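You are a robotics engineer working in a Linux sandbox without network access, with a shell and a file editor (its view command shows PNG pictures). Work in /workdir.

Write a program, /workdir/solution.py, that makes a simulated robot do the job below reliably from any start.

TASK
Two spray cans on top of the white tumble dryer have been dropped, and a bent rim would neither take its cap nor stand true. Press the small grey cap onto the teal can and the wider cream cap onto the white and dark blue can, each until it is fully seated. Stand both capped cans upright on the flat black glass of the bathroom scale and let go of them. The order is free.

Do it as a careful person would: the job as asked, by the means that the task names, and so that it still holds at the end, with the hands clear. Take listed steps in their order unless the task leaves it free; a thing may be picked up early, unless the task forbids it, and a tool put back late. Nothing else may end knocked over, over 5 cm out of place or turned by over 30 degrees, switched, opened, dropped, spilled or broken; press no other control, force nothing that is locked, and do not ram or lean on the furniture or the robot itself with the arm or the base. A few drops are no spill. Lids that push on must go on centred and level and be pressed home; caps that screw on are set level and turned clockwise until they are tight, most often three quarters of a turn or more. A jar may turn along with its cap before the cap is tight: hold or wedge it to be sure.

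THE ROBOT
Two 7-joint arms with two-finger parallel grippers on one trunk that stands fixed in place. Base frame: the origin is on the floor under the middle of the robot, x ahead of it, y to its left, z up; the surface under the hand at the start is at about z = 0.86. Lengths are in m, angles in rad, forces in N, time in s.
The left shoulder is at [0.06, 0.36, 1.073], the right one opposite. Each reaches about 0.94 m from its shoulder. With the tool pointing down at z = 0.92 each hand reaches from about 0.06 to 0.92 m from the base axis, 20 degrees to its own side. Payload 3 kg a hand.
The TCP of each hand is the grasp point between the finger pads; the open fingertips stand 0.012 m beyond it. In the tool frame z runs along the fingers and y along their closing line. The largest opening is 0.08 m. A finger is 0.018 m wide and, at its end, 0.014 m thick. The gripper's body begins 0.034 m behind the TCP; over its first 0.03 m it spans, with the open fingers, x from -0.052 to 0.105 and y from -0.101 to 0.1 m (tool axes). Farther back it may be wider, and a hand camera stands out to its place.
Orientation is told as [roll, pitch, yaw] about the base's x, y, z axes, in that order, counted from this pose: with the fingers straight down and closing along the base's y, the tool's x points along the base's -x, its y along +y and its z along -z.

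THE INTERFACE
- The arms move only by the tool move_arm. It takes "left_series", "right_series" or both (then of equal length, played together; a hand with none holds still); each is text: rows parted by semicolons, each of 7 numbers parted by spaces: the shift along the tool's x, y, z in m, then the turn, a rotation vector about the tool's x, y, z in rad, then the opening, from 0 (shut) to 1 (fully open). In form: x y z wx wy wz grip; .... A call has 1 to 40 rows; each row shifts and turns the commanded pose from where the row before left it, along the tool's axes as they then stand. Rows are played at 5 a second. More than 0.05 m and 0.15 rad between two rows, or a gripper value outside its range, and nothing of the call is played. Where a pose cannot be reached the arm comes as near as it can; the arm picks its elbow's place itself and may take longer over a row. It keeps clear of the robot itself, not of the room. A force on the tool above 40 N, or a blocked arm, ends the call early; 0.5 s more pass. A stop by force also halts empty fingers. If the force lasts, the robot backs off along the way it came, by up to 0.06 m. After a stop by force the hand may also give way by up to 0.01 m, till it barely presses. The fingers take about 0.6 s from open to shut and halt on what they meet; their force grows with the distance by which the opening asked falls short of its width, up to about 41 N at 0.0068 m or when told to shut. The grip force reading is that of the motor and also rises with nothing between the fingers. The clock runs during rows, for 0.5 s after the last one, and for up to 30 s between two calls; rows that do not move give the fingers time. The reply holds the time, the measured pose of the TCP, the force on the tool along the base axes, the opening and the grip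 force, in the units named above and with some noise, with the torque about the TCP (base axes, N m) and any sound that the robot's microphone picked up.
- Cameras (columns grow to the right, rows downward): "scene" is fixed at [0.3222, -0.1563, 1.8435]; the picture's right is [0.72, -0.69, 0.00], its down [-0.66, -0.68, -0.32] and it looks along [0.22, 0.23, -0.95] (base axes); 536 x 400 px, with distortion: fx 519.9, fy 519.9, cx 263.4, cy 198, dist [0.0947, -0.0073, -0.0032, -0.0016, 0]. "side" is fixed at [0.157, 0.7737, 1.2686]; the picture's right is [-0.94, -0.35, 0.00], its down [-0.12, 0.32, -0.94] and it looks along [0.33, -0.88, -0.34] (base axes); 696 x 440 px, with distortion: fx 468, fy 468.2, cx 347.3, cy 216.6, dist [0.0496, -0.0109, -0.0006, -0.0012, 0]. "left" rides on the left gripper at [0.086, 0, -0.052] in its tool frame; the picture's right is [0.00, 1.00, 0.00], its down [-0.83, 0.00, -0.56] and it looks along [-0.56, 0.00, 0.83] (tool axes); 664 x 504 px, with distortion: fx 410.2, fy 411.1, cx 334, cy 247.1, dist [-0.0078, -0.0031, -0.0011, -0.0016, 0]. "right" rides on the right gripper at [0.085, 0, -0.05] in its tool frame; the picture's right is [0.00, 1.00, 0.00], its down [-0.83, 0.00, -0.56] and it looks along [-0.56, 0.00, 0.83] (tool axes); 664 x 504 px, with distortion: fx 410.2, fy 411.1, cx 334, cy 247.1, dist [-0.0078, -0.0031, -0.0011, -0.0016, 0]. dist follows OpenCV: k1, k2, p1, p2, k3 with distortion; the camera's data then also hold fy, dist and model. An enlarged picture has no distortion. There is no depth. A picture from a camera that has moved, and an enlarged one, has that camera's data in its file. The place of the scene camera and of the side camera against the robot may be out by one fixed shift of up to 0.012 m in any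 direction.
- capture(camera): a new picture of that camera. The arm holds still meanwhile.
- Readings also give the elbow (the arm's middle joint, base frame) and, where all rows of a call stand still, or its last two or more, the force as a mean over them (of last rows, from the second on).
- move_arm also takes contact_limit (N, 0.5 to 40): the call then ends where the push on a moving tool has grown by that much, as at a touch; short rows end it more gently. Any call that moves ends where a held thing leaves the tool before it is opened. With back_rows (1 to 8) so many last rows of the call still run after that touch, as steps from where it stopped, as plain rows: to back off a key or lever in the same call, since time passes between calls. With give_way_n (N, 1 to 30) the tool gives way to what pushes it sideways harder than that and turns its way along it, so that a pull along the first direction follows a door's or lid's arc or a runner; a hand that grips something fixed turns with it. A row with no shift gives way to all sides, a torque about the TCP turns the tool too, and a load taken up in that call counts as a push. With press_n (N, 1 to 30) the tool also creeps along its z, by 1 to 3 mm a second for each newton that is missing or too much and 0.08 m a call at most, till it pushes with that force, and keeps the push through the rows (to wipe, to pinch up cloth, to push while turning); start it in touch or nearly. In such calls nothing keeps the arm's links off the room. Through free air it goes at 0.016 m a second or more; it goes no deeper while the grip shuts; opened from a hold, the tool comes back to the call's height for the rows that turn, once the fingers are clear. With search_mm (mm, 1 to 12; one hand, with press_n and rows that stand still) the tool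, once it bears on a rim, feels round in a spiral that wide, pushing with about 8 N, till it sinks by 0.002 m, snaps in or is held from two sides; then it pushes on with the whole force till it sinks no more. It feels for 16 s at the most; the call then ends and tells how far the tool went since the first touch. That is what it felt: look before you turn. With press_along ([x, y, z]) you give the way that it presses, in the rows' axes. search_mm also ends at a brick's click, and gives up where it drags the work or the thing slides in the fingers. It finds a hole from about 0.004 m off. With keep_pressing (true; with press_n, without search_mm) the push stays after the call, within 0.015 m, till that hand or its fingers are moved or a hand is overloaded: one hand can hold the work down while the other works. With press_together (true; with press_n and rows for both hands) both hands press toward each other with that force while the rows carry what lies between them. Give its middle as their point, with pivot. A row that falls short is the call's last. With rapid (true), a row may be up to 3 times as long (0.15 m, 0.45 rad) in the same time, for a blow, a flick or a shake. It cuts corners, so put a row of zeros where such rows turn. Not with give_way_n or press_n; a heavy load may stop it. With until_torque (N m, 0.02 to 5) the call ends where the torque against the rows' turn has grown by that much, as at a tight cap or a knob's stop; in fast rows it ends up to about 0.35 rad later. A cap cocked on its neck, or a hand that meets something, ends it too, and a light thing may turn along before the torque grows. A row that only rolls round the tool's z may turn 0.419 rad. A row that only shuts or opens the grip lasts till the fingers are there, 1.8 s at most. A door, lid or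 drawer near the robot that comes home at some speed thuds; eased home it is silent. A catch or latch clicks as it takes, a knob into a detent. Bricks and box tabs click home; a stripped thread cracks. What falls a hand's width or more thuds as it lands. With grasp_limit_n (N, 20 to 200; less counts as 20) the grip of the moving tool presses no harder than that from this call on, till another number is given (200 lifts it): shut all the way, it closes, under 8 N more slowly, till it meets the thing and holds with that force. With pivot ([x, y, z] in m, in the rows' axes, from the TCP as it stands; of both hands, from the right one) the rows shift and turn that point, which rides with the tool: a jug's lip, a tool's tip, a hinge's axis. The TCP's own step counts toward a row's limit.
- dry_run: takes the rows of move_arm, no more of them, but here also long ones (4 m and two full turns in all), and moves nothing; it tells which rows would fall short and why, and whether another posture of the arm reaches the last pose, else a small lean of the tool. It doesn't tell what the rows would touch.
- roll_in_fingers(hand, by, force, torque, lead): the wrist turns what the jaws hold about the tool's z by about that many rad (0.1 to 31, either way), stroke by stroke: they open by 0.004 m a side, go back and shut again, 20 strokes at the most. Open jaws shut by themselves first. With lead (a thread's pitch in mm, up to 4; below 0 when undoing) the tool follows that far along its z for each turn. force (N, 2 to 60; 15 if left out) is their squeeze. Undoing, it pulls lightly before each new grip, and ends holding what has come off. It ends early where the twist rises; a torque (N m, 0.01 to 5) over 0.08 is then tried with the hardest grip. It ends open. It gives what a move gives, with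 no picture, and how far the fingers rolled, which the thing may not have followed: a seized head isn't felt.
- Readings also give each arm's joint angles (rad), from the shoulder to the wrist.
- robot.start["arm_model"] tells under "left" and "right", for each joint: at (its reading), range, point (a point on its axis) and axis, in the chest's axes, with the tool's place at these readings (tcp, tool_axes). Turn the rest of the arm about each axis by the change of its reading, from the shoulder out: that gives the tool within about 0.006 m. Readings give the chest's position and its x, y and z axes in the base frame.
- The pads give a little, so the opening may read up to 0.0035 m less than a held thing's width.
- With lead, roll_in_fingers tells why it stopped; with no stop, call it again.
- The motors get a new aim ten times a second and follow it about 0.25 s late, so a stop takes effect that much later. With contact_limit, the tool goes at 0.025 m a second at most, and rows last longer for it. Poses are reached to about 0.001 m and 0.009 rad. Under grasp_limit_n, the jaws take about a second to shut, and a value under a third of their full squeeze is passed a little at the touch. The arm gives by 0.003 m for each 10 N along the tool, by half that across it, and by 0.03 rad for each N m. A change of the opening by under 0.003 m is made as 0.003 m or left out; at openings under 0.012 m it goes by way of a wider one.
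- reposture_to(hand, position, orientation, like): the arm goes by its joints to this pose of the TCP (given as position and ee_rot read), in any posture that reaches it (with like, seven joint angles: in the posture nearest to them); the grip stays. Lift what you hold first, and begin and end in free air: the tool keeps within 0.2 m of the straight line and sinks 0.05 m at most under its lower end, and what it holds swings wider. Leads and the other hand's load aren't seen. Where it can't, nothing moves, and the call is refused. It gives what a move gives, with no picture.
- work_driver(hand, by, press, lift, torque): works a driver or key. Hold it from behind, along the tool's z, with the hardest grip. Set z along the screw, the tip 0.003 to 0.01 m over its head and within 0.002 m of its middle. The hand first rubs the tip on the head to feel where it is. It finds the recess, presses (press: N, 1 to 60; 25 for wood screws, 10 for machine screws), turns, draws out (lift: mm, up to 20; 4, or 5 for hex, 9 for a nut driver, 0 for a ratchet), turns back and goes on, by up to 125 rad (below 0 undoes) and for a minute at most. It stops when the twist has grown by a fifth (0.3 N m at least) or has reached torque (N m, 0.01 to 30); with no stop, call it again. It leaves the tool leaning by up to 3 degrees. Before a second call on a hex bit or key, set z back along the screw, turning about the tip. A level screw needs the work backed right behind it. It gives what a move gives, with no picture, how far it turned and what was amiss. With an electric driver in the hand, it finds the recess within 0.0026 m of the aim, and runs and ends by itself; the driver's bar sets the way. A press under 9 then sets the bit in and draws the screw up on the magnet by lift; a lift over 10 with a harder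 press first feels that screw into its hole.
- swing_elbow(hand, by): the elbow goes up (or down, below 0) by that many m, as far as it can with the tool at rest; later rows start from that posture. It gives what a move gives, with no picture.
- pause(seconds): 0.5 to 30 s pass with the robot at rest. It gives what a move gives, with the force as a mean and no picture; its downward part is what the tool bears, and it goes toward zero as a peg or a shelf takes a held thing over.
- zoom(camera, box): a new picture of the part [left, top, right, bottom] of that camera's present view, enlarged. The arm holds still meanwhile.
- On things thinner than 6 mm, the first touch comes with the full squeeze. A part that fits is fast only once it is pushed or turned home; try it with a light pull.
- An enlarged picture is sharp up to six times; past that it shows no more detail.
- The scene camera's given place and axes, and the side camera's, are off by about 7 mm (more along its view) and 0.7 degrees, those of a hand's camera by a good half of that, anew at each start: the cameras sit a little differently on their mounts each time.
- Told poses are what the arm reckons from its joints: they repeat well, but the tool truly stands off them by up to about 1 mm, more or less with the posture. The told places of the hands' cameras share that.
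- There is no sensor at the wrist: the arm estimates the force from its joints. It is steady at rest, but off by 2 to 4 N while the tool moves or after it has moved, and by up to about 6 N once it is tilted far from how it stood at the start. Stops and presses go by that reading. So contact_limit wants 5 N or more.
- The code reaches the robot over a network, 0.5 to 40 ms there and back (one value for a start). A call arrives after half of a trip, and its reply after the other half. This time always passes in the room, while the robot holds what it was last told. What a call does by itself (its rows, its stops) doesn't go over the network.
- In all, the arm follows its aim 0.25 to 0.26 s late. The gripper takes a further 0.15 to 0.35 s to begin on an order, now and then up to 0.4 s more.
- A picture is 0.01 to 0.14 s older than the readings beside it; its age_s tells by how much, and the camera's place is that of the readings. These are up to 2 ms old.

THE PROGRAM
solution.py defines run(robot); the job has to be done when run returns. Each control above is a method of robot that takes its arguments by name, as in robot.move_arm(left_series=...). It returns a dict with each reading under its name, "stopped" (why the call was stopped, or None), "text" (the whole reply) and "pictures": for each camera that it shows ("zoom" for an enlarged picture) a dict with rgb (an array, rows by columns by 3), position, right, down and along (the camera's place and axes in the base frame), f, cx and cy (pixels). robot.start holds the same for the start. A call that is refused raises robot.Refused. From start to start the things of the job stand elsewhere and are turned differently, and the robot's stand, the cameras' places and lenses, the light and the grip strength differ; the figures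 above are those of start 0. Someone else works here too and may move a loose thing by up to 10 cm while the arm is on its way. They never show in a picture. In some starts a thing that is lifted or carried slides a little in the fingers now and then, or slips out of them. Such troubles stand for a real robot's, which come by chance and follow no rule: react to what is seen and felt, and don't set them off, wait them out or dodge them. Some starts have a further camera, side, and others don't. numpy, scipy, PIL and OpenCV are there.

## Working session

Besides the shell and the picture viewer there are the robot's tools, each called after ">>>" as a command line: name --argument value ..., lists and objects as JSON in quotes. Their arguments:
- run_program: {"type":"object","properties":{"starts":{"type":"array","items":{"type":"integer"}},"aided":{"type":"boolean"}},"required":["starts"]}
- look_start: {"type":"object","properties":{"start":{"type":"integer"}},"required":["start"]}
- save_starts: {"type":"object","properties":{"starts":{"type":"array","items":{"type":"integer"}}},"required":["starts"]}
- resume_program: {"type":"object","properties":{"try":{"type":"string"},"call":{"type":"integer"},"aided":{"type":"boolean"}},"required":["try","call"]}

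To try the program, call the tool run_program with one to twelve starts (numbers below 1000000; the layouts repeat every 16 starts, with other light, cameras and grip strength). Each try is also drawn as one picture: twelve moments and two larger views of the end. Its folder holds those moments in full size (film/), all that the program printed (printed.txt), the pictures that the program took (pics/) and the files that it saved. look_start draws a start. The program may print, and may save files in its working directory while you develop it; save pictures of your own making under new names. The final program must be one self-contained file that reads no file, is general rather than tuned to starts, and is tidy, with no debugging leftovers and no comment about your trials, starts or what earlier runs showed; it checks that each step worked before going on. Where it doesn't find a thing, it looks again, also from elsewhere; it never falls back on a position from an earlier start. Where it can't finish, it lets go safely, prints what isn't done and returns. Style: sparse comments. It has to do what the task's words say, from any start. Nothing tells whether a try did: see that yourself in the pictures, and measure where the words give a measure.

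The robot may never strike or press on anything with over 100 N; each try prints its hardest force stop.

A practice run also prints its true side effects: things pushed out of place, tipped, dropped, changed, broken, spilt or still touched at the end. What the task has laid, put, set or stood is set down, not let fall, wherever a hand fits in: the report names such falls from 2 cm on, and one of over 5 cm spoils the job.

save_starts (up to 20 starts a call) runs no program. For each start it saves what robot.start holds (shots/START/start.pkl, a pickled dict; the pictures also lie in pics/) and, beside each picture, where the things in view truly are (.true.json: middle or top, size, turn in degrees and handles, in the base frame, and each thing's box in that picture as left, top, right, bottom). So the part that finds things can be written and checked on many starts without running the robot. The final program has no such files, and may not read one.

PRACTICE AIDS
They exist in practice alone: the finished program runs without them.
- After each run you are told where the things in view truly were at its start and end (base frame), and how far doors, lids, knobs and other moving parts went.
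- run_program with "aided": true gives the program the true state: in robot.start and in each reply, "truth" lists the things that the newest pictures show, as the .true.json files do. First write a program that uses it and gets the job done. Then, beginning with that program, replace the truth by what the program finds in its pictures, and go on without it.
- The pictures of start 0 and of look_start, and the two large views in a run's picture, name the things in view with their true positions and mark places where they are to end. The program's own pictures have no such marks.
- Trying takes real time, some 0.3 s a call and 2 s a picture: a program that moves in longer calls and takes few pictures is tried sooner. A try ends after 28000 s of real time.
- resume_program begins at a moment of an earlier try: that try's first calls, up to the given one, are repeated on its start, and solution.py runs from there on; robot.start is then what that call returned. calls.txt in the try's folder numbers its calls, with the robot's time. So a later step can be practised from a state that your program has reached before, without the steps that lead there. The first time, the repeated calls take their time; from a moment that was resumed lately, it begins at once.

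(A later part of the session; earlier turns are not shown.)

```bash
cd /workdir && cat src/kin.py src/world.py
```

```text
import numpy as np
from scipy.spatial.transform import Rotation as Rot

UP = np.array([0.0, 0.0, 1.0])
DOWN_TOOL = np.diag([-1.0, 1.0, -1.0])
HANDS = ("right", "left")


def unit(v):
    return v / (np.linalg.norm(v, axis=-1, keepdims=True) + 1e-12)


def turn(rotvec):
    return Rot.from_rotvec(rotvec).as_matrix()


def heading(yaw):
    yaw = np.asarray(yaw, float)
    return np.stack([np.cos(yaw), np.sin(yaw), 0 * yaw], -1)


def tool_axes(pose):
    """A pose is (x, y, z, yaw, lean): the fingers lean toward the yaw and close on a level line."""
    ahead, lean = heading(pose[..., 3]), pose[..., 4:5]
    return np.stack([-ahead * np.cos(lean) - UP * np.sin(lean), np.cross(UP, ahead),
                     ahead * np.sin(lean) - UP * np.cos(lean)], -1)


def shifted(pose, shift):
    return pose + np.r_[shift, 0, 0]


def hand_balls():
    """The gripper as balls (x, y, z, radius) in the tool frame, without its fingers."""
    balls = [(0, y, -0.056, 0.024) for y in np.linspace(-0.081, 0.081, 9)]
    balls += [(0, y, -0.084, 0.029) for y in np.linspace(-0.077, 0.077, 7)]
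    balls += [(x, y, -0.042, 0.009) for x in (-0.013, 0.013) for y in (-0.094, -0.03, 0, 0.03, 0.094)]
    balls += [(-0.04, y, z, 0.015) for y in (-0.007, 0.007) for z in (-0.053, -0.074)]
    balls += [(0.094, 0, -0.066, 0.021), (0.068, 0, -0.08, 0.012), (0.046, 0, -0.091, 0.012)]
    balls += [(x, y, -0.128, 0.024) for x in (-0.02, 0.02) for y in (-0.074, -0.05, 0.05, 0.074)]
    balls += [(0, 0, -0.125, 0.047), (0, 0, -0.155, 0.047)]
    return np.array(balls)


def finger_balls(gap):
    return np.array([(0, s * (gap / 2 + y), z, r) for s in (-1, 1)
                     for y, z, r in ((0.007, 0.003, 0.0105), (0.009, -0.01, 0.011), (0.018, -0.025, 0.013))])


class Arm:
    """Kinematics of one arm, for many postures at a time."""

    def __init__(self, start, hand):
        model = start["arm_model"][hand]
        chest, axes = np.array(start["chest position"]), np.array(start["chest axes"])
        self.side = 1 if hand == "left" else -1
        self.at = np.array(model["at"])
        self.low, self.high = np.array(model["range"]).T
        self.point = np.array(model["point"]) @ axes + chest
        self.axis = unit(np.array(model["axis"]) @ axes)
        self.tcp = np.array(model["tcp"]) @ axes + chest
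        self.tool = Rot.from_matrix((np.array(model["tool_axes"]) @ axes).T).as_matrix()
        self.shoulder, elbow, wrist = self.point[1], self.point[3], self.point[4]
        fore = self.axis[4] * np.sign(self.axis[4] @ (wrist - elbow))
        inner, out = -self.side * self.axis[5], self.tool[:, 2]
        across = self.tcp - wrist - out * (out @ (self.tcp - wrist))
        links = [(2, self.point[2] * k + self.shoulder * (1 - k), 0.085) for k in (0.3, 0.65)]
        links += [(2, elbow, 0.1)] + [(3, wrist - k * fore, 0.07) for k in (0.34, 0.28, 0.22)]
        links += [(4, wrist - a * fore + b * inner, r) for a, b, r in (
            (0.18, 0.04, 0.055), (0.14, 0.07, 0.045), (0.1, 0.085, 0.042), (0.055, 0.09, 0.045),
            (0, 0.08, 0.058), (0, 0.035, 0.054))]
        links += [(5, wrist + a * across + b * out, r) for a, b, r in (
            (0, 0, 0.06), (0.5, 0, 0.055), (1, 0.015, 0.052), (1, -0.025, 0.052))]
        links += [(5, wrist + across + 0.02 * d - 0.057 * out, 0.032) for d in (inner, -inner, unit(across), -unit(across))]
        links += [(5, wrist + a * across - 0.025 * inner, r) for a, r in ((0, 0.056), (0.5, 0.042))]
        self.link = np.array([k for k, _, _ in links])
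        self.centre = np.array([c for _, c, _ in links])
        self.radius = np.array([r for _, _, r in links])

    def frames(self, q):
        rots, shifts = [], []
        rot, shift = np.eye(3)[None], np.zeros((1, 3))
        for j in range(7):
            angle, k = (q[:, j] - self.at[j])[:, None, None], np.cross(np.eye(3), self.axis[j])
            step = np.eye(3) + np.sin(angle) * k + (1 - np.cos(angle)) * (k @ k)
            shift = shift + (rot @ (self.point[j] - step @ self.point[j])[..., None])[..., 0]
            rot = rot @ step
            rots.append(rot)
            shifts.append(shift)
        return np.stack(rots, 1), np.stack(shifts, 1)

    def balls(self, q):
        rots, shifts = self.frames(q)
        return (rots[:, self.link] @ self.centre[..., None])[..., 0] + shifts[:, self.link]

    def solve(self, q, poses, rounds):
        """Least joint motion from q toward the poses; gives the joints and what is missing."""
        p, rot = poses[:, :3], tool_axes(poses)
        for _ in range(rounds):
            rots, shifts = self.frames(q)
            tcp = rots[:, 6] @ self.tcp + shifts[:, 6]
            axis = (rots @ self.axis[..., None])[..., 0]
            point = (rots @ self.point[..., None])[..., 0] + shifts
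            jac = np.concatenate([np.cross(axis, tcp[:, None] - point), 0.3 * axis], 2)
            twist = 0.5 * np.cross(rots[:, 6] @ self.tool, rot, axis=1).sum(2)
            error = np.concatenate([p - tcp, 0.3 * twist], 1)
            ease = 0.15 * (np.maximum(0, self.low + 0.2 - q) - np.maximum(0, q - self.high + 0.2))
            rest = error - (ease[:, None] @ jac)[:, 0]
            gain = np.linalg.solve(jac.transpose(0, 2, 1) @ jac + 3e-4 * np.eye(6), rest[..., None])
            step = ease + (jac @ gain)[..., 0]
            step /= np.maximum(1, np.abs(step).max(1, keepdims=True) / 0.4)
            q = np.clip(q + step, self.low, self.high)
            q[:, 3] = np.maximum(q[:, 3], 0.55)
        return q, np.linalg.norm(error, axis=1)
import copy
from kin import *

# Outlines as (height, radius) from the foot up.
SHAPES = {
    "teal can": [(0, 0.027), (0.150, 0.027), (0.166, 0.0225), (0.172, 0.019), (0.172, 0.0165),
                 (0.180, 0.0165), (0.180, 0.007), (0.199, 0.007)],
    "blue can": [(0, 0.0285), (0.162, 0.0285), (0.183, 0.016), (0.183, 0.008), (0.195, 0.008)],
    "grey cap": [(0, 0.019), (0.041, 0.019)],
    "cream cap": [(0, 0.0285), (0.052, 0.0285)],
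}
CAP_OF = {"teal can": "grey cap", "blue can": "cream cap"}
CAN_OF = {cap: can for can, cap in CAP_OF.items()}
SEAT = {"teal can": 0.1724, "blue can": 0.164}
SHOULDER = {"teal can": 0.150, "blue can": 0.162}
DRYER_HALF = np.array([0.29, 0.30])
SCALE_HALF, SCALE_HEIGHT = 0.15, 0.024
# Boxes to keep off, from the middle of the dryer's top: counter, press, wall, shelf and its bracket.
FURNITURE = np.array([
    [(-0.33, -2, -1), (0.31, -0.32, 0.04)], [(-0.33, -2, 0), (-0.1, -0.72, 0.25)],
    [(-0.15, -1.1, 0), (0.31, -0.40, 0.13)], [(0.08, -1.1, 0), (0.31, -0.41, 0.32)],
    [(0.02, -1.1, 0.3), (0.31, -0.41, 0.52)], [(0.31, -2, -1), (1, 2, 2)],
    [(0.11, -2, 0.545), (0.31, 0.19, 1.5)], [(0.15, -0.025, 0.49), (0.31, 0.005, 0.55)],
    [(0.23, -0.025, 0.43), (0.31, 0.005, 0.5)]])
FLOOR_SLACK = 0.02


def radius_of(name):
    return SHAPES[name][0][1]


def height_of(name):
    return SHAPES[name][-1][0]


def box_distance(points, low, high):
    out = np.abs(points - (np.add(low, high) / 2).astype(points.dtype)) - (np.subtract(high, low) / 2)
    x, y, z = out[..., 0], out[..., 1], out[..., 2]
    inside = np.minimum(np.maximum(np.maximum(x, y), z), 0)
    return np.sqrt(np.maximum(x, 0) ** 2 + np.maximum(y, 0) ** 2 + np.maximum(z, 0) ** 2) + inside


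def cylinder_distance(points, foot, axis, radius, length):
    offset = points - foot
    along = offset @ axis
    out = np.sqrt(np.maximum(np.einsum("...i,...i", offset, offset) - along ** 2, 0)) - radius
    along = np.abs(along - length / 2) - length / 2
    return np.hypot(np.maximum(out, 0), np.maximum(along, 0)) + np.minimum(np.maximum(out, along), 0)


class Place:
    """Where a round thing is: the middle of its foot (a cap's open end) and its axis."""

    def __init__(self, foot, axis=UP):
        self.foot, self.axis = np.array(foot, float), np.array(axis, float)

    def at(self, height):
        return self.foot + height * self.axis

    @property
    def upright(self):
        return self.axis[2] > 0.9

    @property
    def lying(self):
        return abs(self.axis[2]) < 0.5


class Slab:
    """A level rectangle: the middle of its top and its turn."""

    def __init__(self, top, yaw):
        self.top, self.yaw = np.array(top, float), yaw
        self.axes = turn(yaw * UP)

    def local(self, points):
        return (points - self.top) @ self.axes

    def point(self, x, y):
        return self.top + self.axes @ (x, y, 0)


class World:
    """What is known of the room. A seated cap is part of its can."""

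    def __init__(self):
        self.dryer = self.scale = None
        self.places = {}
        self.capped = set()

    def after(self, name, place):
        """The world as it would be with the thing at that place (None: lifted out)."""
        other = copy.copy(self)
        other.places = {n: p for n, p in self.places.items() if n != name}
        other.capped = set(self.capped)
        if place is not None:
            other.places[name] = place
        return other

    def after_capping(self, can):
        other = self.after(CAP_OF[can], None)
        other.capped.add(can)
        return other

    def height(self, name):
        return SEAT[name] + height_of(CAP_OF[name]) if name in self.capped else height_of(name)

    def solids(self, name):
        if name in CAN_OF:
            return [(radius_of(name), height_of(name))]
        neck = radius_of(CAP_OF[name]) if name in self.capped else 0.017
        return [(radius_of(name), SEAT[name]), (neck, self.height(name))]

    def off_scale(self, points):
        """Level distance from the scale's edge, below 0 over the scale."""
        flat = self.scale.local(points) * (1, 1, 0)
        return box_distance(flat, (-SCALE_HALF, -SCALE_HALF, -1), (SCALE_HALF, SCALE_HALF, 1))

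    def floor(self, point):
        return self.scale.top[2] if self.off_scale(point) < 0 else self.dryer.top[2]

    def on_glass(self, name):
        place = self.places[name]
        x, y, _ = self.scale.local(place.foot)
        return place.upright and -0.1 < x < 0.063 and abs(y) < 0.11

    def finished(self, can):
        return can in self.capped and can in self.places and self.on_glass(can)

    def room_distance(self, points):
        local = self.dryer.local(points)
        distance = box_distance(local, (*-DRYER_HALF, -1), (*DRYER_HALF, 0))
        scale = box_distance(self.scale.local(points), (-SCALE_HALF, -SCALE_HALF, -1), (SCALE_HALF, SCALE_HALF, 0))
        distance = np.minimum(distance, scale)
        distance += np.clip(2 * distance, 0, FLOOR_SLACK)
        for low, high in FURNITURE:
            distance = np.minimum(distance, box_distance(local, low, high))
        return distance

    def things_distance(self, points, skip=()):
        distance = np.ones(points.shape[:-1])
        for name, place in self.places.items():
            if name not in skip:
                for radius, length in self.solids(name):
                    distance = np.minimum(distance, cylinder_distance(points, place.foot, place.axis, radius, length))
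        return distance
```

```bash
cd /workdir && cat src/plan.py
```

```text
from collections import namedtuple
from world import *

# A grip's angle is the hand's lean when the held thing stands upright.
STANDING_GRIPS = np.radians([0, 15, -15, -25, -35, -45, -55])
FALLEN_GRIPS = np.radians([35, 45, 55, -65, -75, 90, -90, 125, 140, -125, -140])
GRIPS = np.r_[STANDING_GRIPS, FALLEN_GRIPS]
PALM = 0.0295
NARROW, ROOMY = 0.006, 0.035
CARRY_GAP = 0.019
NO_WAY = 100.0

Hold = namedtuple("Hold", "name foot axis")
Step = namedtuple("Step", "cost name hand grip pick put goal")


def grip_height(world, name, grip):
    """How far from its foot a thing is taken, so that the palm stays off it; nan where it cannot be."""
    sin, cos = np.abs(np.sin(grip)), np.maximum(np.abs(np.cos(grip)), 1e-3)
    if name in CAP_OF and name not in world.capped:
        height = np.max([h - (PALM - r * sin) / cos for h, r in SHAPES[name][1:]], 0)
        height = np.maximum(height, SHOULDER[name] - 0.02)
        return np.where((height < SHOULDER[name] + 0.003) & (np.abs(grip) < 1.6), height, np.nan)
    cap = CAP_OF.get(name, name)
    depth = np.clip((PALM - radius_of(cap) * sin) / cos, 0.009, 0.4 * height_of(cap))
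    return np.where(np.cos(grip) > -0.01, world.height(name) - depth, depth if cap == name else np.nan)


def hold_of(world, name, grip):
    axis = np.array([-np.sin(grip), 0, -np.cos(grip)])
    return Hold(name, -grip_height(world, name, grip) * axis, axis)


def held_place(hold, position, axes):
    return Place(position + axes @ hold.foot, axes @ hold.axis)


def load_balls(world, hold):
    across = np.cross(hold.axis, (0, 1, 0))
    ring = [np.cos(a) * across + np.sin(a) * np.array([0, 1, 0]) for a in np.arange(10) * np.pi / 5] + [np.zeros(3)]
    levels = np.linspace(0.004, world.height(hold.name) - 0.004, 2 if hold.name in CAN_OF else 5)
    return np.array([(*(hold.foot + h * hold.axis + (radius_of(hold.name) - 0.003) * d), 0.004)
                     for h in levels for d in ring])


def path_length(path):
    step = np.diff(path, axis=-2)
    return np.linalg.norm(step[..., :3], axis=-1) + 0.12 * np.linalg.norm(step[..., 3:], axis=-1)


def resample(corners, count):
    corners = np.array(corners)
    run = np.r_[0, np.cumsum(path_length(corners) + 1e-9)]
    marks = np.linspace(0, run[-1], count)
    return np.stack([np.interp(marks, run, corners[:, k]) for k in range(5)], 1)


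class Planner:
    """Finds grips, places and paths that both arms can do without touching anything."""

    def __init__(self, start):
        self.arms = {hand: Arm(start, hand) for hand in HANDS}
        self.park = {"right": np.array([0.33, -0.40, 1.30, 0.85, 0.35]),
                     "left": np.array([0.33, 0.56, 1.30, -0.85, 0.35])}
        self.hub = {"right": np.array([0.44, -0.14, 1.20, 0.5, 0.0]),
                    "left": np.array([0.44, 0.22, 1.20, -0.35, 0.0])}
        self.posture, self.parked = {}, {}
        for hand, arm in self.arms.items():
            self.posture[hand] = self.follow(hand, arm.at, start_pose(start, hand), self.hub[hand][None])[0][0]
            q = self.follow(hand, self.posture[hand], self.hub[hand], self.park[hand][None])[0]
            balls, radii = self.body(hand, q, self.park[hand][None], hand_balls()[::3] + (0, 0, 0, 0.015))
            self.parked[hand] = balls[0], radii
        self.known = {}
        self.random = np.random.default_rng(0)

    def follow(self, hand, q, start, goals):
        q = np.tile(q, (len(goals), 1))
        for share in np.linspace(0, 1, 10)[1:]:
            q, miss = self.arms[hand].solve(q, start + share * (goals - start), 8 if share == 1 else 1)
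        return q, miss

    def body(self, hand, q, poses, tool):
        arm = self.arms[hand]
        carried = poses[:, None, :3] + tool[:, :3] @ tool_axes(poses).transpose(0, 2, 1)
        return np.concatenate([arm.balls(q), carried], 1), np.r_[arm.radius, tool[:, 3]]

    def fixed_gap(self, world, hand, balls, radii):
        """Room between the body and the furniture or the parked arm; the arm's links count as thicker."""
        links = len(self.arms[hand].radius)
        gap = (world.room_distance(balls) - radii).min(1)
        centres, sizes = self.parked[HANDS[hand == "right"]]
        some = np.r_[:links, links:len(radii):4]
        flat = balls[:, some]
        apart = (flat ** 2).sum(-1)[..., None] + (centres ** 2).sum(-1) - 2 * flat @ centres.T
        return np.minimum(gap, (np.sqrt(np.maximum(apart, 0)) - sizes - radii[some, None]).min((1, 2)) - 0.02)

    def strain(self, hand, q):
        arm = self.arms[hand]
        spare = np.minimum(q - arm.low, arm.high - q).min(1)
        return 4 * np.maximum(0, 0.3 - spare) + 1.5 * np.maximum(0, 0.95 - q[:, 3]) + 0.3 * np.abs(q[:, 4])

    def ways(self, world, name, place, grips):
        """Every pose of either hand that holds the thing at that place and that the room allows."""
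        key = (name, name in world.capped, len(grips), *np.round(place.foot / 0.004), *np.round(place.axis, 1),
               *np.round(world.scale.top / 0.01))
            self.known[key] = {hand: self.hand_ways(world, hand, name, place, grips) for hand in HANDS}

    def hand_ways(self, world, hand, name, place, grips):
        arm = self.arms[hand]
        bearing = np.arctan2(*(place.foot - arm.shoulder)[1::-1])
        if place.lying:
            yaws = np.arctan2(place.axis[1], place.axis[0]) + np.pi * np.arange(-2, 3)
        else:
            yaws = bearing - arm.side * np.arange(-1.8, 4.0, 0.26)
        yaw, index = [a.ravel() for a in np.meshgrid(yaws, np.arange(len(grips)))]
        pitch = np.arctan2(heading(yaw) @ place.axis, place.axis[2])
        lean = (grips[index] - pitch + np.pi) % (2 * np.pi) - np.pi
        poses = np.c_[place.foot + grip_height(world, name, grips[index])[:, None] * place.axis, yaw, lean]
        wrist = poses[:, :3] - 0.207 * tool_axes(poses)[..., 2]
        keep = (np.abs(lean) < 1.6) & (np.linalg.norm(wrist - arm.shoulder, axis=1) < 0.79)
        keep &= np.abs(-arm.side * (yaw - bearing) - 1.0) < 3.2
        poses, index = poses[keep], index[keep]
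        q, miss = self.follow(hand, self.posture[hand], self.hub[hand], poses)
        keep = (miss < 0.001) & (np.minimum(q - arm.low, arm.high - q).min(1) > 0.08) & (q[:, 3] > 0.62)
        poses, index, q = poses[keep], index[keep], q[keep]
        balls, radii = self.body(hand, q, poses, np.r_[hand_balls(), finger_balls(opening_for(name))])
        raised = poses + (0, 0, 0.06, 0, 0)
        q_up, miss = arm.solve(q, raised, 5)
        gap = np.minimum(self.fixed_gap(world, hand, balls, radii),
                         self.fixed_gap(world, hand, *self.body(hand, q_up, raised, hand_balls())))
        cost = self.strain(hand, q) + 0.8 * np.abs(poses[:, 4]) ** 1.5
        cost += 0.06 * np.abs(poses[:, 3] - bearing) + 0.3 * np.abs(q[:, 2] - self.posture[hand][2])
        keep = (gap > NARROW) & (miss < 0.001)
        return index[keep], poses[keep], balls[keep], radii, gap[keep], cost[keep]

    def rated(self, world, name, place, grips, skip=()):
        """For each hand and grip: the poses at that place, with their costs, cheapest first."""
        result = {}
        for hand, (index, poses, balls, radii, gap, cost) in self.ways(world, name, place, grips).items():
            if len(index):
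                gap = np.minimum(gap, (world.things_distance(balls, (name, *skip)) - radii).min(1))
                cost = cost + 5 * np.maximum(0, 1 - gap / ROOMY) ** 2
                for k in np.argsort(cost):
                    if gap[k] > NARROW:
                        result.setdefault((hand, index[k]), []).append((cost[k], poses[k]))
        return result

    def transfers(self, world, name, goals, skip=()):
        """Ways to take a thing to one of the goals (a place and its own cost), cheapest first."""
        here = world.places[name]
        fallen = not (here.upright and all(goal.upright for goal, _ in goals))
        grips = GRIPS if fallen or (name in CAP_OF and name not in world.capped) else STANDING_GRIPS
        picks = self.rated(world, name, here, grips)
        steps = []
        for goal, extra in goals if picks else ():
            for (hand, k), puts in self.rated(world, name, goal, grips, skip).items():
                for first, pick in picks.get((hand, k), [])[:3]:
                    for second, put in puts[:3]:
                        cost = first + second + extra + 0.15 * abs(put[3] - pick[3])
                        steps.append(Step(cost, name, hand, grips[k], pick, put, goal))
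        return sorted(steps, key=lambda step: step.cost)

    def cappings(self, world, can):
        cap = CAP_OF[can]
        if cap not in world.places or not world.places[can].upright:
            return []
        return self.transfers(world, cap, [(Place(world.places[can].at(SEAT[can])), 0)], skip=(can,))

    def free(self, world, name, place):
        middle = place.at(np.linspace(0, world.height(name), 5)[:, None])
        return world.things_distance(middle, (name,)).min() - radius_of(name)

    def weighings(self, world, can):
        goals = []
        for x in (-0.075, -0.02, 0.035):
            for y in (-0.08, 0, 0.08):
                goal = Place(world.scale.point(x, y))
                if self.free(world, can, goal) > 0.04:
                    goals.append((goal, 1.5 * np.linalg.norm(goal.foot - world.places[can].foot)))
        return self.transfers(world, can, goals)

    def asides(self, world, name):
        """Ways to put a thing down on a free part of the dryer, stood up or turned if it has fallen."""
        here, goals = world.places[name], []
        for x in (-0.2, -0.11, -0.02, 0.07):
            for y in (-0.21, -0.12, -0.03, 0.08, 0.2):
                foot = world.dryer.point(x, y)
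                places = [Place(foot)] if here.axis[2] > -0.5 else []
                if not here.upright and name in CAN_OF:
                    places += [Place(foot + radius_of(name) * UP - heading(a) * height_of(name) / 2, heading(a))
                               for a in np.pi + np.array([0.6, -0.5, -1.6, 1.7, np.pi])]
                if world.off_scale(foot) > 0.06:
                    goals += [(p, np.linalg.norm(foot - here.foot) + 20 * max(0, 0.1 - self.free(world, name, p))
                               + 1.5 * p.lying) for p in places if self.free(world, name, p) > 0.04]
        return self.transfers(world, name, goals)

    def progress(self, world, can, deep):
        """The next steps for one can, each with the cost of finishing that can and, if deep, the other."""
        if can not in world.places or world.finished(can):
            return []
        steps = []
        if can not in world.capped:
            steps = self.cappings(world, can)
            if not steps:
                return []
            world = world.after_capping(can)
            if world.finished(can):
                return steps
        moves = self.weighings(world, can)
        other = [name for name in CAP_OF if name != can and not world.finished(name)]
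        if deep and other:
            later = {}
            for move in moves:
                if id(move.goal) not in later:
                    after = self.progress(world.after(can, move.goal), other[0], False)
                    later[id(move.goal)] = min(after[0].cost, 20) if after else 20
            moves = sorted((m._replace(cost=m.cost + later[id(m.goal)]) for m in moves), key=lambda m: m.cost)
        if not steps:
            return moves
        return [step._replace(cost=step.cost + (moves[0].cost if moves else 30)) for step in steps]

    def choices(self, world):
        """Steps that get the job on, best first; then steps that make room for it."""
        yield from sorted((s for can in CAP_OF for s in self.progress(world, can, True)), key=lambda s: s.cost)[:60]
        steps = []
        for name in world.places:
            if world.finished(name):
                continue
            options, gain = self.asides(world, name), {}
            for step in options:
                if id(step.goal) not in gain and len(gain) < 8:
                    after = world.after(name, step.goal)
                    gain[id(step.goal)] = min([NO_WAY] + [
                        s.cost for can in CAP_OF for s in self.progress(after, can, False)[:1]])
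            steps += [s._replace(cost=s.cost + gain[id(s.goal)] + 3 * (name in CAP_OF)) for s in options
                      if gain.get(id(s.goal), NO_WAY) < NO_WAY]
        yield from sorted(steps, key=lambda s: s.cost)[:60]

    def route(self, world, hand, q, candidates, hold=None, opening=0.08, skip=(), count=40):
        """The best of the candidate paths with the joints at its end, or None."""
        paths = np.array([resample(corners, count) for corners in candidates])
        tool = np.r_[hand_balls(), finger_balls(opening)]
        if hold:
            tool, skip = np.r_[tool, load_balls(world, hold)], (hold.name, *skip)
        q, joints, worst = np.tile(q, (len(paths), 1)), [], np.zeros(len(paths))
        for k in range(count):
            q, miss = self.arms[hand].solve(q, paths[:, k], 3)
            joints.append(q)
            worst = np.maximum(worst, miss * (k > 0))
        joints = np.stack(joints, 1)
        balls, radii = self.body(hand, joints.reshape(-1, 7), paths.reshape(-1, 5), tool)
        gap = np.minimum(self.fixed_gap(world, hand, balls, radii), (world.things_distance(balls, skip) - radii).min(1))
        gap = gap.reshape(len(paths), count)
        cost = path_length(paths).sum(1) + 3 * (np.maximum(0, 1 - gap / ROOMY) ** 2).mean(1)
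        cost += np.maximum(0, 1 - gap.min(1) / ROOMY) ** 2 + 0.3 * self.strain(hand, q)
        cost[(worst > 0.003) | (gap.min(1) < np.minimum(NARROW - 0.002, gap[:, 0] - 0.001))] = NO_WAY
        best = np.argmin(cost)
        return None if cost[best] >= NO_WAY else (np.array(candidates[best]), q[best])

    def over(self, world, hand, start, goal, varied=False):
        """Candidate paths that go up, across and down, the first and last bit plumb."""
        floor, hub = world.dryer.top[2], self.hub[hand]

        def lifted(pose, height):
            return shifted(pose, max(0, floor + height - pose[2]) * UP)

        first, last = lifted(start, 0.11), lifted(goal, 0.11)
        paths = []
        for level in (0.235, 0.265, 0.31):
            up, down = lifted(start, level), lifted(goal, level)
            middle = (up + down) / 2
            paths.append([start, up, down, goal])
            paths.append([start, up, last, goal])
            paths.append([start, first, down, goal])
            paths.append([start, up, np.r_[(middle[:2] + hub[:2]) / 2, floor + level + 0.02, middle[3:]], down, goal])
            paths.append([start, up, np.r_[hub[:2], floor + level + 0.02, middle[3], 0], down, goal])
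            paths.append([start, up, np.r_[hub[:2], floor + level + 0.02, goal[3], 0], down, goal])
        if varied:
            paths = []
            for _ in range(60):
                noise = self.random.normal(size=(3, 5)) * (0.04, 0.04, 0, 0.15, 0.15)
                up, down = [lifted(pose, self.random.uniform(0.11, 0.29)) for pose in (start, goal)]
                middle = (up + down) / 2
                middle[:2] += self.random.uniform(0, 1) * (hub[:2] - middle[:2])
                middle = lifted(middle, self.random.uniform(0.2, 0.33))
                paths.append([start, first, up + noise[0], middle + noise[1], down + noise[2], last, goal])
        return paths

    def travel(self, world, hand, q, start, goal, **body):
        return (self.route(world, hand, q, self.over(world, hand, start, goal), **body)
                or self.route(world, hand, q, self.over(world, hand, start, goal, True), **body))

    def along(self, world, hold, start, goal):
        """Candidate paths that keep an upright can just above whatever is under it."""
        line = goal[:2] - start[:2]
        aside = unit(np.array([-line[1], line[0]]))
        paths = []
        for share, off in [(0.5, 0)] + [(s, o) for s in (0.1, 0.5, 0.9) for o in (-0.16, -0.1, -0.05, 0.05, 0.1, 0.16)]:
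            via = start + share * (goal - start) + np.r_[off * aside, 0, 0, 0]
            path = resample([start, via, goal], 40)
            foot = path[:, :3] + tool_axes(path) @ hold.foot
            if (np.abs(world.dryer.local(foot)[5:, :2]) < DRYER_HALF - 0.02).all():
                floor = world.dryer.top[2] + SCALE_HEIGHT * np.clip((0.07 - world.off_scale(foot)) / 0.025, 0, 1)
                path[:, 2] += floor + CARRY_GAP - foot[:, 2]
                paths.append(np.r_[[start], path])
        return paths

    def carry(self, world, hand, q, hold, start, goal):
        """A path that ends with the held thing just above its goal."""
        body = dict(hold=hold, opening=2 * radius_of(hold.name))
        if hold.name in CAP_OF and abs(goal[4] - start[4]) < 0.3:
            paths = self.along(world, hold, start, goal)
            return self.route(world, hand, q, paths, **body) if paths else None
        return self.travel(world, hand, q, start, goal, **body)

    def next_step(self, world, joints, poses):
        """The best step whose whole path is clear, from the arms' present joints and poses."""
        tried = set()
        for step in self.choices(world):
            key = (step.name, step.hand, step.grip, id(step.goal), round(step.pick[3] / 0.5), round(step.put[3] / 0.5))
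            if key in tried:
                continue
            tried.add(key)
            hand, opening = step.hand, opening_for(step.name)
            there = self.travel(world, hand, joints[hand], poses[hand], step.pick, opening=opening, skip=(step.name,))
            if there:
                hold = hold_of(world, step.name, step.grip)
                if self.carry(world, hand, there[1], hold, step.pick, hover_for(world, step)):
                    return step
        return None


def opening_for(name):
    return min(0.08, 2 * radius_of(name) + 0.024)


def seats(world, step):
    return step.name in CAN_OF and step.goal.foot[2] > world.dryer.top[2] + 0.1


def hover_for(world, step):
    if seats(world, step):
        can = CAN_OF[step.name]
        return shifted(step.put, (height_of(can) - SEAT[can] + 0.018) * UP)
    return shifted(step.put, CARRY_GAP * UP)


def start_pose(reading, hand):
    return np.r_[reading[hand + "_position"], reading[hand + "_ee_rot"][2], -reading[hand + "_ee_rot"][1]]
```

```bash
cd /workdir && cat src/body.py src/job.py
```

```text
from plan import *


class Trouble(Exception):
    """A step did not work out; the job goes on from what is then seen."""


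class Body:
    """Moves the arms along paths and keeps track of the poses that they were told."""

    def __init__(self, robot):
        self.robot, self.reading = robot, robot.start
        self.pose = {hand: start_pose(robot.start, hand) for hand in HANDS}
        self.told = {hand: self.measured(hand) for hand in HANDS}
        self.opening = {hand: self.gap(hand) for hand in HANDS}
        self.heard = ""

    def measured(self, hand):
        angles = self.reading[hand + "_ee_rot"]
        return np.array(self.reading[hand + "_position"]), Rot.from_euler("xyz", angles).as_matrix() @ DOWN_TOOL

    def joints(self, hand):
        return np.array(self.reading[hand + "_joint angles"])

    def gap(self, hand):
        return self.reading[hand + "_finger_gap"]

    def note(self, reply):
        self.reading = reply
        self.heard += "".join(line for line in reply["text"].splitlines() if line.startswith("heard"))

    def adopt(self, hand, near):
        """Takes the measured pose for the told one."""
        position, axes = self.told[hand] = self.measured(hand)
        yaw = np.arctan2(-axes[0, 1], axes[1, 1])
        yaw += 2 * np.pi * np.round((near[3] - yaw) / (2 * np.pi))
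        self.pose[hand] = np.r_[position, yaw, np.arctan2(axes[:, 2] @ heading(yaw), -axes[2, 2])]

    def play(self, hand, poses, **options):
        """Plays one row for each pose; gives why it was stopped, or None."""
        for first in range(0, len(poses), 40):
            part, rows = poses[first:first + 40], []
            position, axes = self.told[hand]
            for pose in part:
                goal = tool_axes(pose)
                rows.append([*(pose[:3] - position) @ axes, *Rot.from_matrix(axes.T @ goal).as_rotvec(),
                             min(1, self.opening[hand] / 0.08)])
                position, axes = pose[:3], goal
            series = "; ".join(" ".join(f"{v:.6f}" for v in row) for row in rows)
            self.note(self.robot.move_arm(**{hand + "_series": series}, **options))
            self.pose[hand], self.told[hand] = part[-1].copy(), (position.copy(), axes)
            there = self.measured(hand)[0]
            if self.reading["stopped"] or np.linalg.norm(there - position) > 0.02:
                self.adopt(hand, part[np.argmin(np.linalg.norm(part[:, :3] - there, axis=1))])
                return self.reading["stopped"] or "fell short"
        return None

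    def glide(self, hand, corners, pace, **options):
        """Goes through the corners at that many m a row, starting and ending softly."""
        fine = resample([self.pose[hand], *corners], 400)
        step = np.abs(np.diff(fine, axis=0))
        effort = np.r_[0, np.cumsum(np.maximum(np.linalg.norm(step[:, :3], axis=1) / pace,
                                               (step[:, 3] + step[:, 4]) / 0.11) + 1e-9)]
        count = int(np.ceil(effort[-1])) + (2 if effort[-1] > 0.5 else 0)
        weights = np.minimum(np.minimum(np.arange(1, count + 1), np.arange(count, 0, -1)), 3)
        weights = np.r_[weights, 3][:count] / 3
        marks = np.cumsum(weights) / weights.sum() * effort[-1]
        return self.play(hand, np.stack([np.interp(marks, effort, fine[:, k]) for k in range(5)], 1), **options)

    def move(self, hand, corners, pace=0.03, trust=0.3):
        """A move through free air. What the arm then stands off corrects the told pose by the given share."""
        stopped = self.glide(hand, corners, pace)
        if stopped:
            raise Trouble(stopped)
        (position, axes), (there, turned) = self.told[hand], self.measured(hand)
        share = 1 if np.linalg.norm(there - position) > 0.002 else trust
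        twist = Rot.from_matrix(turned @ axes.T).as_rotvec()
        self.told[hand] = position + share * (there - position), turn(share * twist) @ axes

    def feel(self, hand, goal, pace=0.002, limit=6):
        """Goes straight toward the goal; tells whether it touched something on the way."""
        stopped = self.glide(hand, [goal], pace, contact_limit=limit)
        if stopped and "force" not in stopped:
            raise Trouble(stopped)
        return bool(stopped)

    def press(self, hand, force):
        pose = self.pose[hand]
        down = -tool_axes(pose)[2]
        stopped = self.play(hand, np.tile(pose, (5, 1)), press_n=force, press_along=down.tolist())
        self.adopt(hand, pose)
        if stopped and "left the tool" in stopped:
            raise Trouble(stopped)

    def fingers(self, hand, opening):
        self.opening[hand] = opening
        self.note(self.robot.move_arm(**{hand + "_series": f"0 0 0 0 0 0 {opening / 0.08:.4f}"}, grasp_limit_n=45))
from body import *
from eyes import *

CAMERA = np.array([0.086, 0, -0.052])
CAMERA_SLANT = 0.594


def viewpoint(pose, target, below, most):
    """The pose, moved along its heading till the hand's camera has the target that far below its middle."""
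    ahead, offset = heading(pose[3]), target - pose[:3] - tool_axes(pose) @ CAMERA
    shift = offset @ ahead + offset[2] * np.tan(np.clip(CAMERA_SLANT + pose[4] + below, -1.1, 1.1))
    return shifted(pose, np.clip(shift, -most, most) * ahead)


def pose_for(hold, goal, near):
    """The pose close to the given one that brings the held thing to the goal."""
    ahead = heading(near[3])
    lean = np.arctan2(-hold.axis[0], -hold.axis[2]) - np.arctan2(goal.axis @ ahead, goal.axis[2])
    pose = np.r_[0, 0, 0, near[3], (lean + np.pi) % (2 * np.pi) - np.pi]
    return shifted(pose, goal.foot - tool_axes(pose) @ hold.foot)


class Job:
    def __init__(self, robot):
        self.robot, self.world = robot, World()
        self.planner, self.body = Planner(robot.start), Body(robot)
        self.eyes = Eyes(robot, self.body, self.planner.arms, self.world)
        self.hand = self.hold = None

    def travel(self, goals, **body):
        """Goes to the first of the goals that has a clear path."""
        hand = self.hand
        for goal in goals:
            way = self.planner.travel(self.world, hand, self.body.joints(hand), self.body.pose[hand], goal, **body)
            if way:
                return self.body.move(hand, way[0][1:], 0.025 if self.hold else 0.035)
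        raise Trouble("no clear path")

    def clear(self, corners, **body):
        path = [self.body.pose[self.hand], *corners]
        return self.planner.route(self.world, self.hand, self.body.joints(self.hand), [path], count=12, **body)

    def park(self):
        if self.hand:
            self.travel([self.planner.park[self.hand]])
            self.hand = None

    def begin(self):
        for hand in HANDS:
            pose, park = self.body.pose[hand], self.planner.park[hand]
            self.body.opening[hand] = 0.08
            self.body.move(hand, [np.r_[min(pose[0], 0.42), pose[1], max(pose[2], 1.22), pose[3:]], park], 0.04)
        self.eyes.survey()

    def take(self, step):
        world, body, hand, name = self.world, self.body, step.hand, step.name
        hold, opening = hold_of(world, name, step.grip), opening_for(name)
        body.opening[hand] = 0.08
        hover = shifted(step.pick, 0.06 * UP)
        high = shifted(step.pick, max(0, world.dryer.top[2] + 0.235 - step.pick[2]) * UP)
        if high[2] > hover[2] + 0.05 and body.pose[hand][2] > hover[2] + 0.05:
            self.travel([high, shifted(high, -0.04 * UP), hover], opening=opening)
            if self.eyes.changed(hand):
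                raise Trouble("something was moved")
        self.travel([viewpoint(hover, step.pick[:3], 0.1, 0.03), hover], opening=opening)
        if self.eyes.changed(hand, name):
            raise Trouble("something was moved")
        place = world.places[name]
        pick = step.pick.copy()
        if place.lying:
            pick[3] += (np.arctan2(place.axis[1], place.axis[0]) - pick[3] + np.pi / 2) % np.pi - np.pi / 2
        pick = pose_for(hold, place, pick)
        way = [shifted(pick, 0.05 * UP), pick]
        if not self.clear(way, opening=opening, skip=(name,)):
            raise Trouble(f"no room to take the {name}")
        body.opening[hand] = opening
        body.move(hand, [way[0], shifted(pick, 0.036 * UP)], 0.015)
        if body.feel(hand, pick, 0.005, 8):
            raise Trouble(f"touched something on the way down to the {name}")
        body.fingers(hand, 0)
        if not -0.009 < body.gap(hand) - 2 * radius_of(CAP_OF[name] if name in world.capped else name) < 0.003:
            raise Trouble(f"the fingers missed the {name}")
        position, axes = body.measured(hand)
        foot = (place.foot - position) @ axes
        middle = foot - (foot @ hold.axis) * hold.axis
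        self.hold = Hold(name, foot - (0, middle[1], 0), hold.axis)
        del world.places[name]
        return place

    def bring(self, step, ends):
        """Carries the held thing to the first of the poses that has a clear path."""
        body, hand = self.body, self.hand
        for end in ends:
            way = self.planner.carry(self.world, hand, body.joints(hand), self.hold, body.pose[hand], end)
            if way:
                return body.move(hand, way[0][1:], 0.014 if step.name in CAP_OF else 0.025)
        raise Trouble(f"no clear path with the {step.name}")

    def let_go(self):
        body, hand = self.body, self.hand
        body.fingers(hand, opening_for(self.hold.name))
        self.hold = None
        body.move(hand, [shifted(body.pose[hand], 0.055 * UP)], 0.015, trust=1)

    def set_down(self):
        world, body, hand, hold = self.world, self.body, self.hand, self.hold
        place = held_place(hold, *body.measured(hand))
        lowest = min(place.foot[2], place.at(world.height(hold.name))[2]) - place.lying * radius_of(hold.name)
        drop = lowest - world.floor(place.foot)
        if drop > 0.02:
            body.feel(hand, shifted(body.pose[hand], (0.01 - drop) * UP), 0.005)
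        if not body.feel(hand, shifted(body.pose[hand], -(min(drop, 0.02) + 0.008) * UP), 0.0015, 5):
            raise Trouble(f"the {hold.name} did not come to rest")
        world.places[hold.name] = held_place(hold, *body.measured(hand))
        self.let_go()

    def shift(self, step):
        body, hand = self.body, self.hand
        body.move(hand, [shifted(body.pose[hand], CARRY_GAP * UP)], 0.005)
        self.bring(step, [shifted(pose_for(self.hold, step.goal, step.put), CARRY_GAP * UP)])
        self.set_down()
        self.eyes.changed(hand, step.name)

    def cap(self, step):
        world, body, hand, can = self.world, self.body, self.hand, CAN_OF[step.name]
        hover = hover_for(world, step)
        self.bring(step, [viewpoint(hover, world.places[can].at(SEAT[can]), -0.1, most) for most in (0.1, 0.05, 0)])
        if self.eyes.changed(hand, can):
            raise Trouble("something was moved")
        self.hold = self.eyes.held(hand, self.hold)
        seat = pose_for(self.hold, Place(world.places[can].at(SEAT[can])), step.put)
        above = shifted(seat, (height_of(can) - SEAT[can] + 0.012) * UP)
        if not self.clear([above, seat], hold=self.hold, skip=(can,)):
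            raise Trouble(f"no room over the {can}")
        body.move(hand, [above], 0.015)
        body.move(hand, [shifted(seat, 0.014 * UP)], 0.008, trust=0.6)
        self.robot.tag='near '+can; self.robot.capture(camera=hand)
        body.heard = ""
        for angle, reach in [(0, 0)] + [(a, r) for r in (0.0018, 0.0035) for a in np.arange(6) * np.pi / 3 + 150 * r]:
            aim = shifted(seat, reach * heading(seat[3] + angle))
            if reach:
                body.move(hand, [np.r_[body.pose[hand][:2], seat[2] + 0.013, seat[3:]], shifted(aim, 0.013 * UP)], 0.005)
            body.feel(hand, shifted(aim, -0.006 * UP))
            if body.measured(hand)[0][2] - seat[2] < 0.004:
                break
        else:
            raise Trouble(f"the {step.name} does not go on")
        for force in (14, 22, 30):
            body.press(hand, force)
            if "snap" in body.heard:
                break
        else:
            raise Trouble(f"the {step.name} did not snap home")
        world.capped.add(can)
        self.let_go()
        self.eyes.changed(hand, can)

    def recover(self):
        body, hand = self.body, self.hand
        if self.hold and body.gap(hand) < radius_of(self.hold.name) * 0.6:
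            self.hold = None
        raise SystemExit

    def work(self):
        self.begin()
        for _ in range(24):
            if all(self.world.finished(can) for can in CAP_OF):
                break
            joints = {hand: self.body.joints(hand) for hand in HANDS}
            step = self.planner.next_step(self.world, joints, self.body.pose)
            if step is None:
                break
            if step.hand != self.hand:
                self.park()
            self.hand = step.hand
            try:
                self.take(step)
                self.cap(step) if seats(self.world, step) else self.shift(step)
            except Trouble as trouble:
                print("trouble:", trouble)
                if self.hold:
                    self.eyes.survey()
                    self.body.fingers(self.hand, 0.08) if self.body.gap(self.hand) < 0.02 else None
                    self.body.move(self.hand, [shifted(self.body.pose[self.hand], 0.03 * UP)])
                    self.hold = None
                    self.park()
                    self.eyes.survey()
                    return
                self.park()
                self.eyes.survey()
        self.park()
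        self.eyes.survey()


def run(robot):
    Job(robot).work()
```

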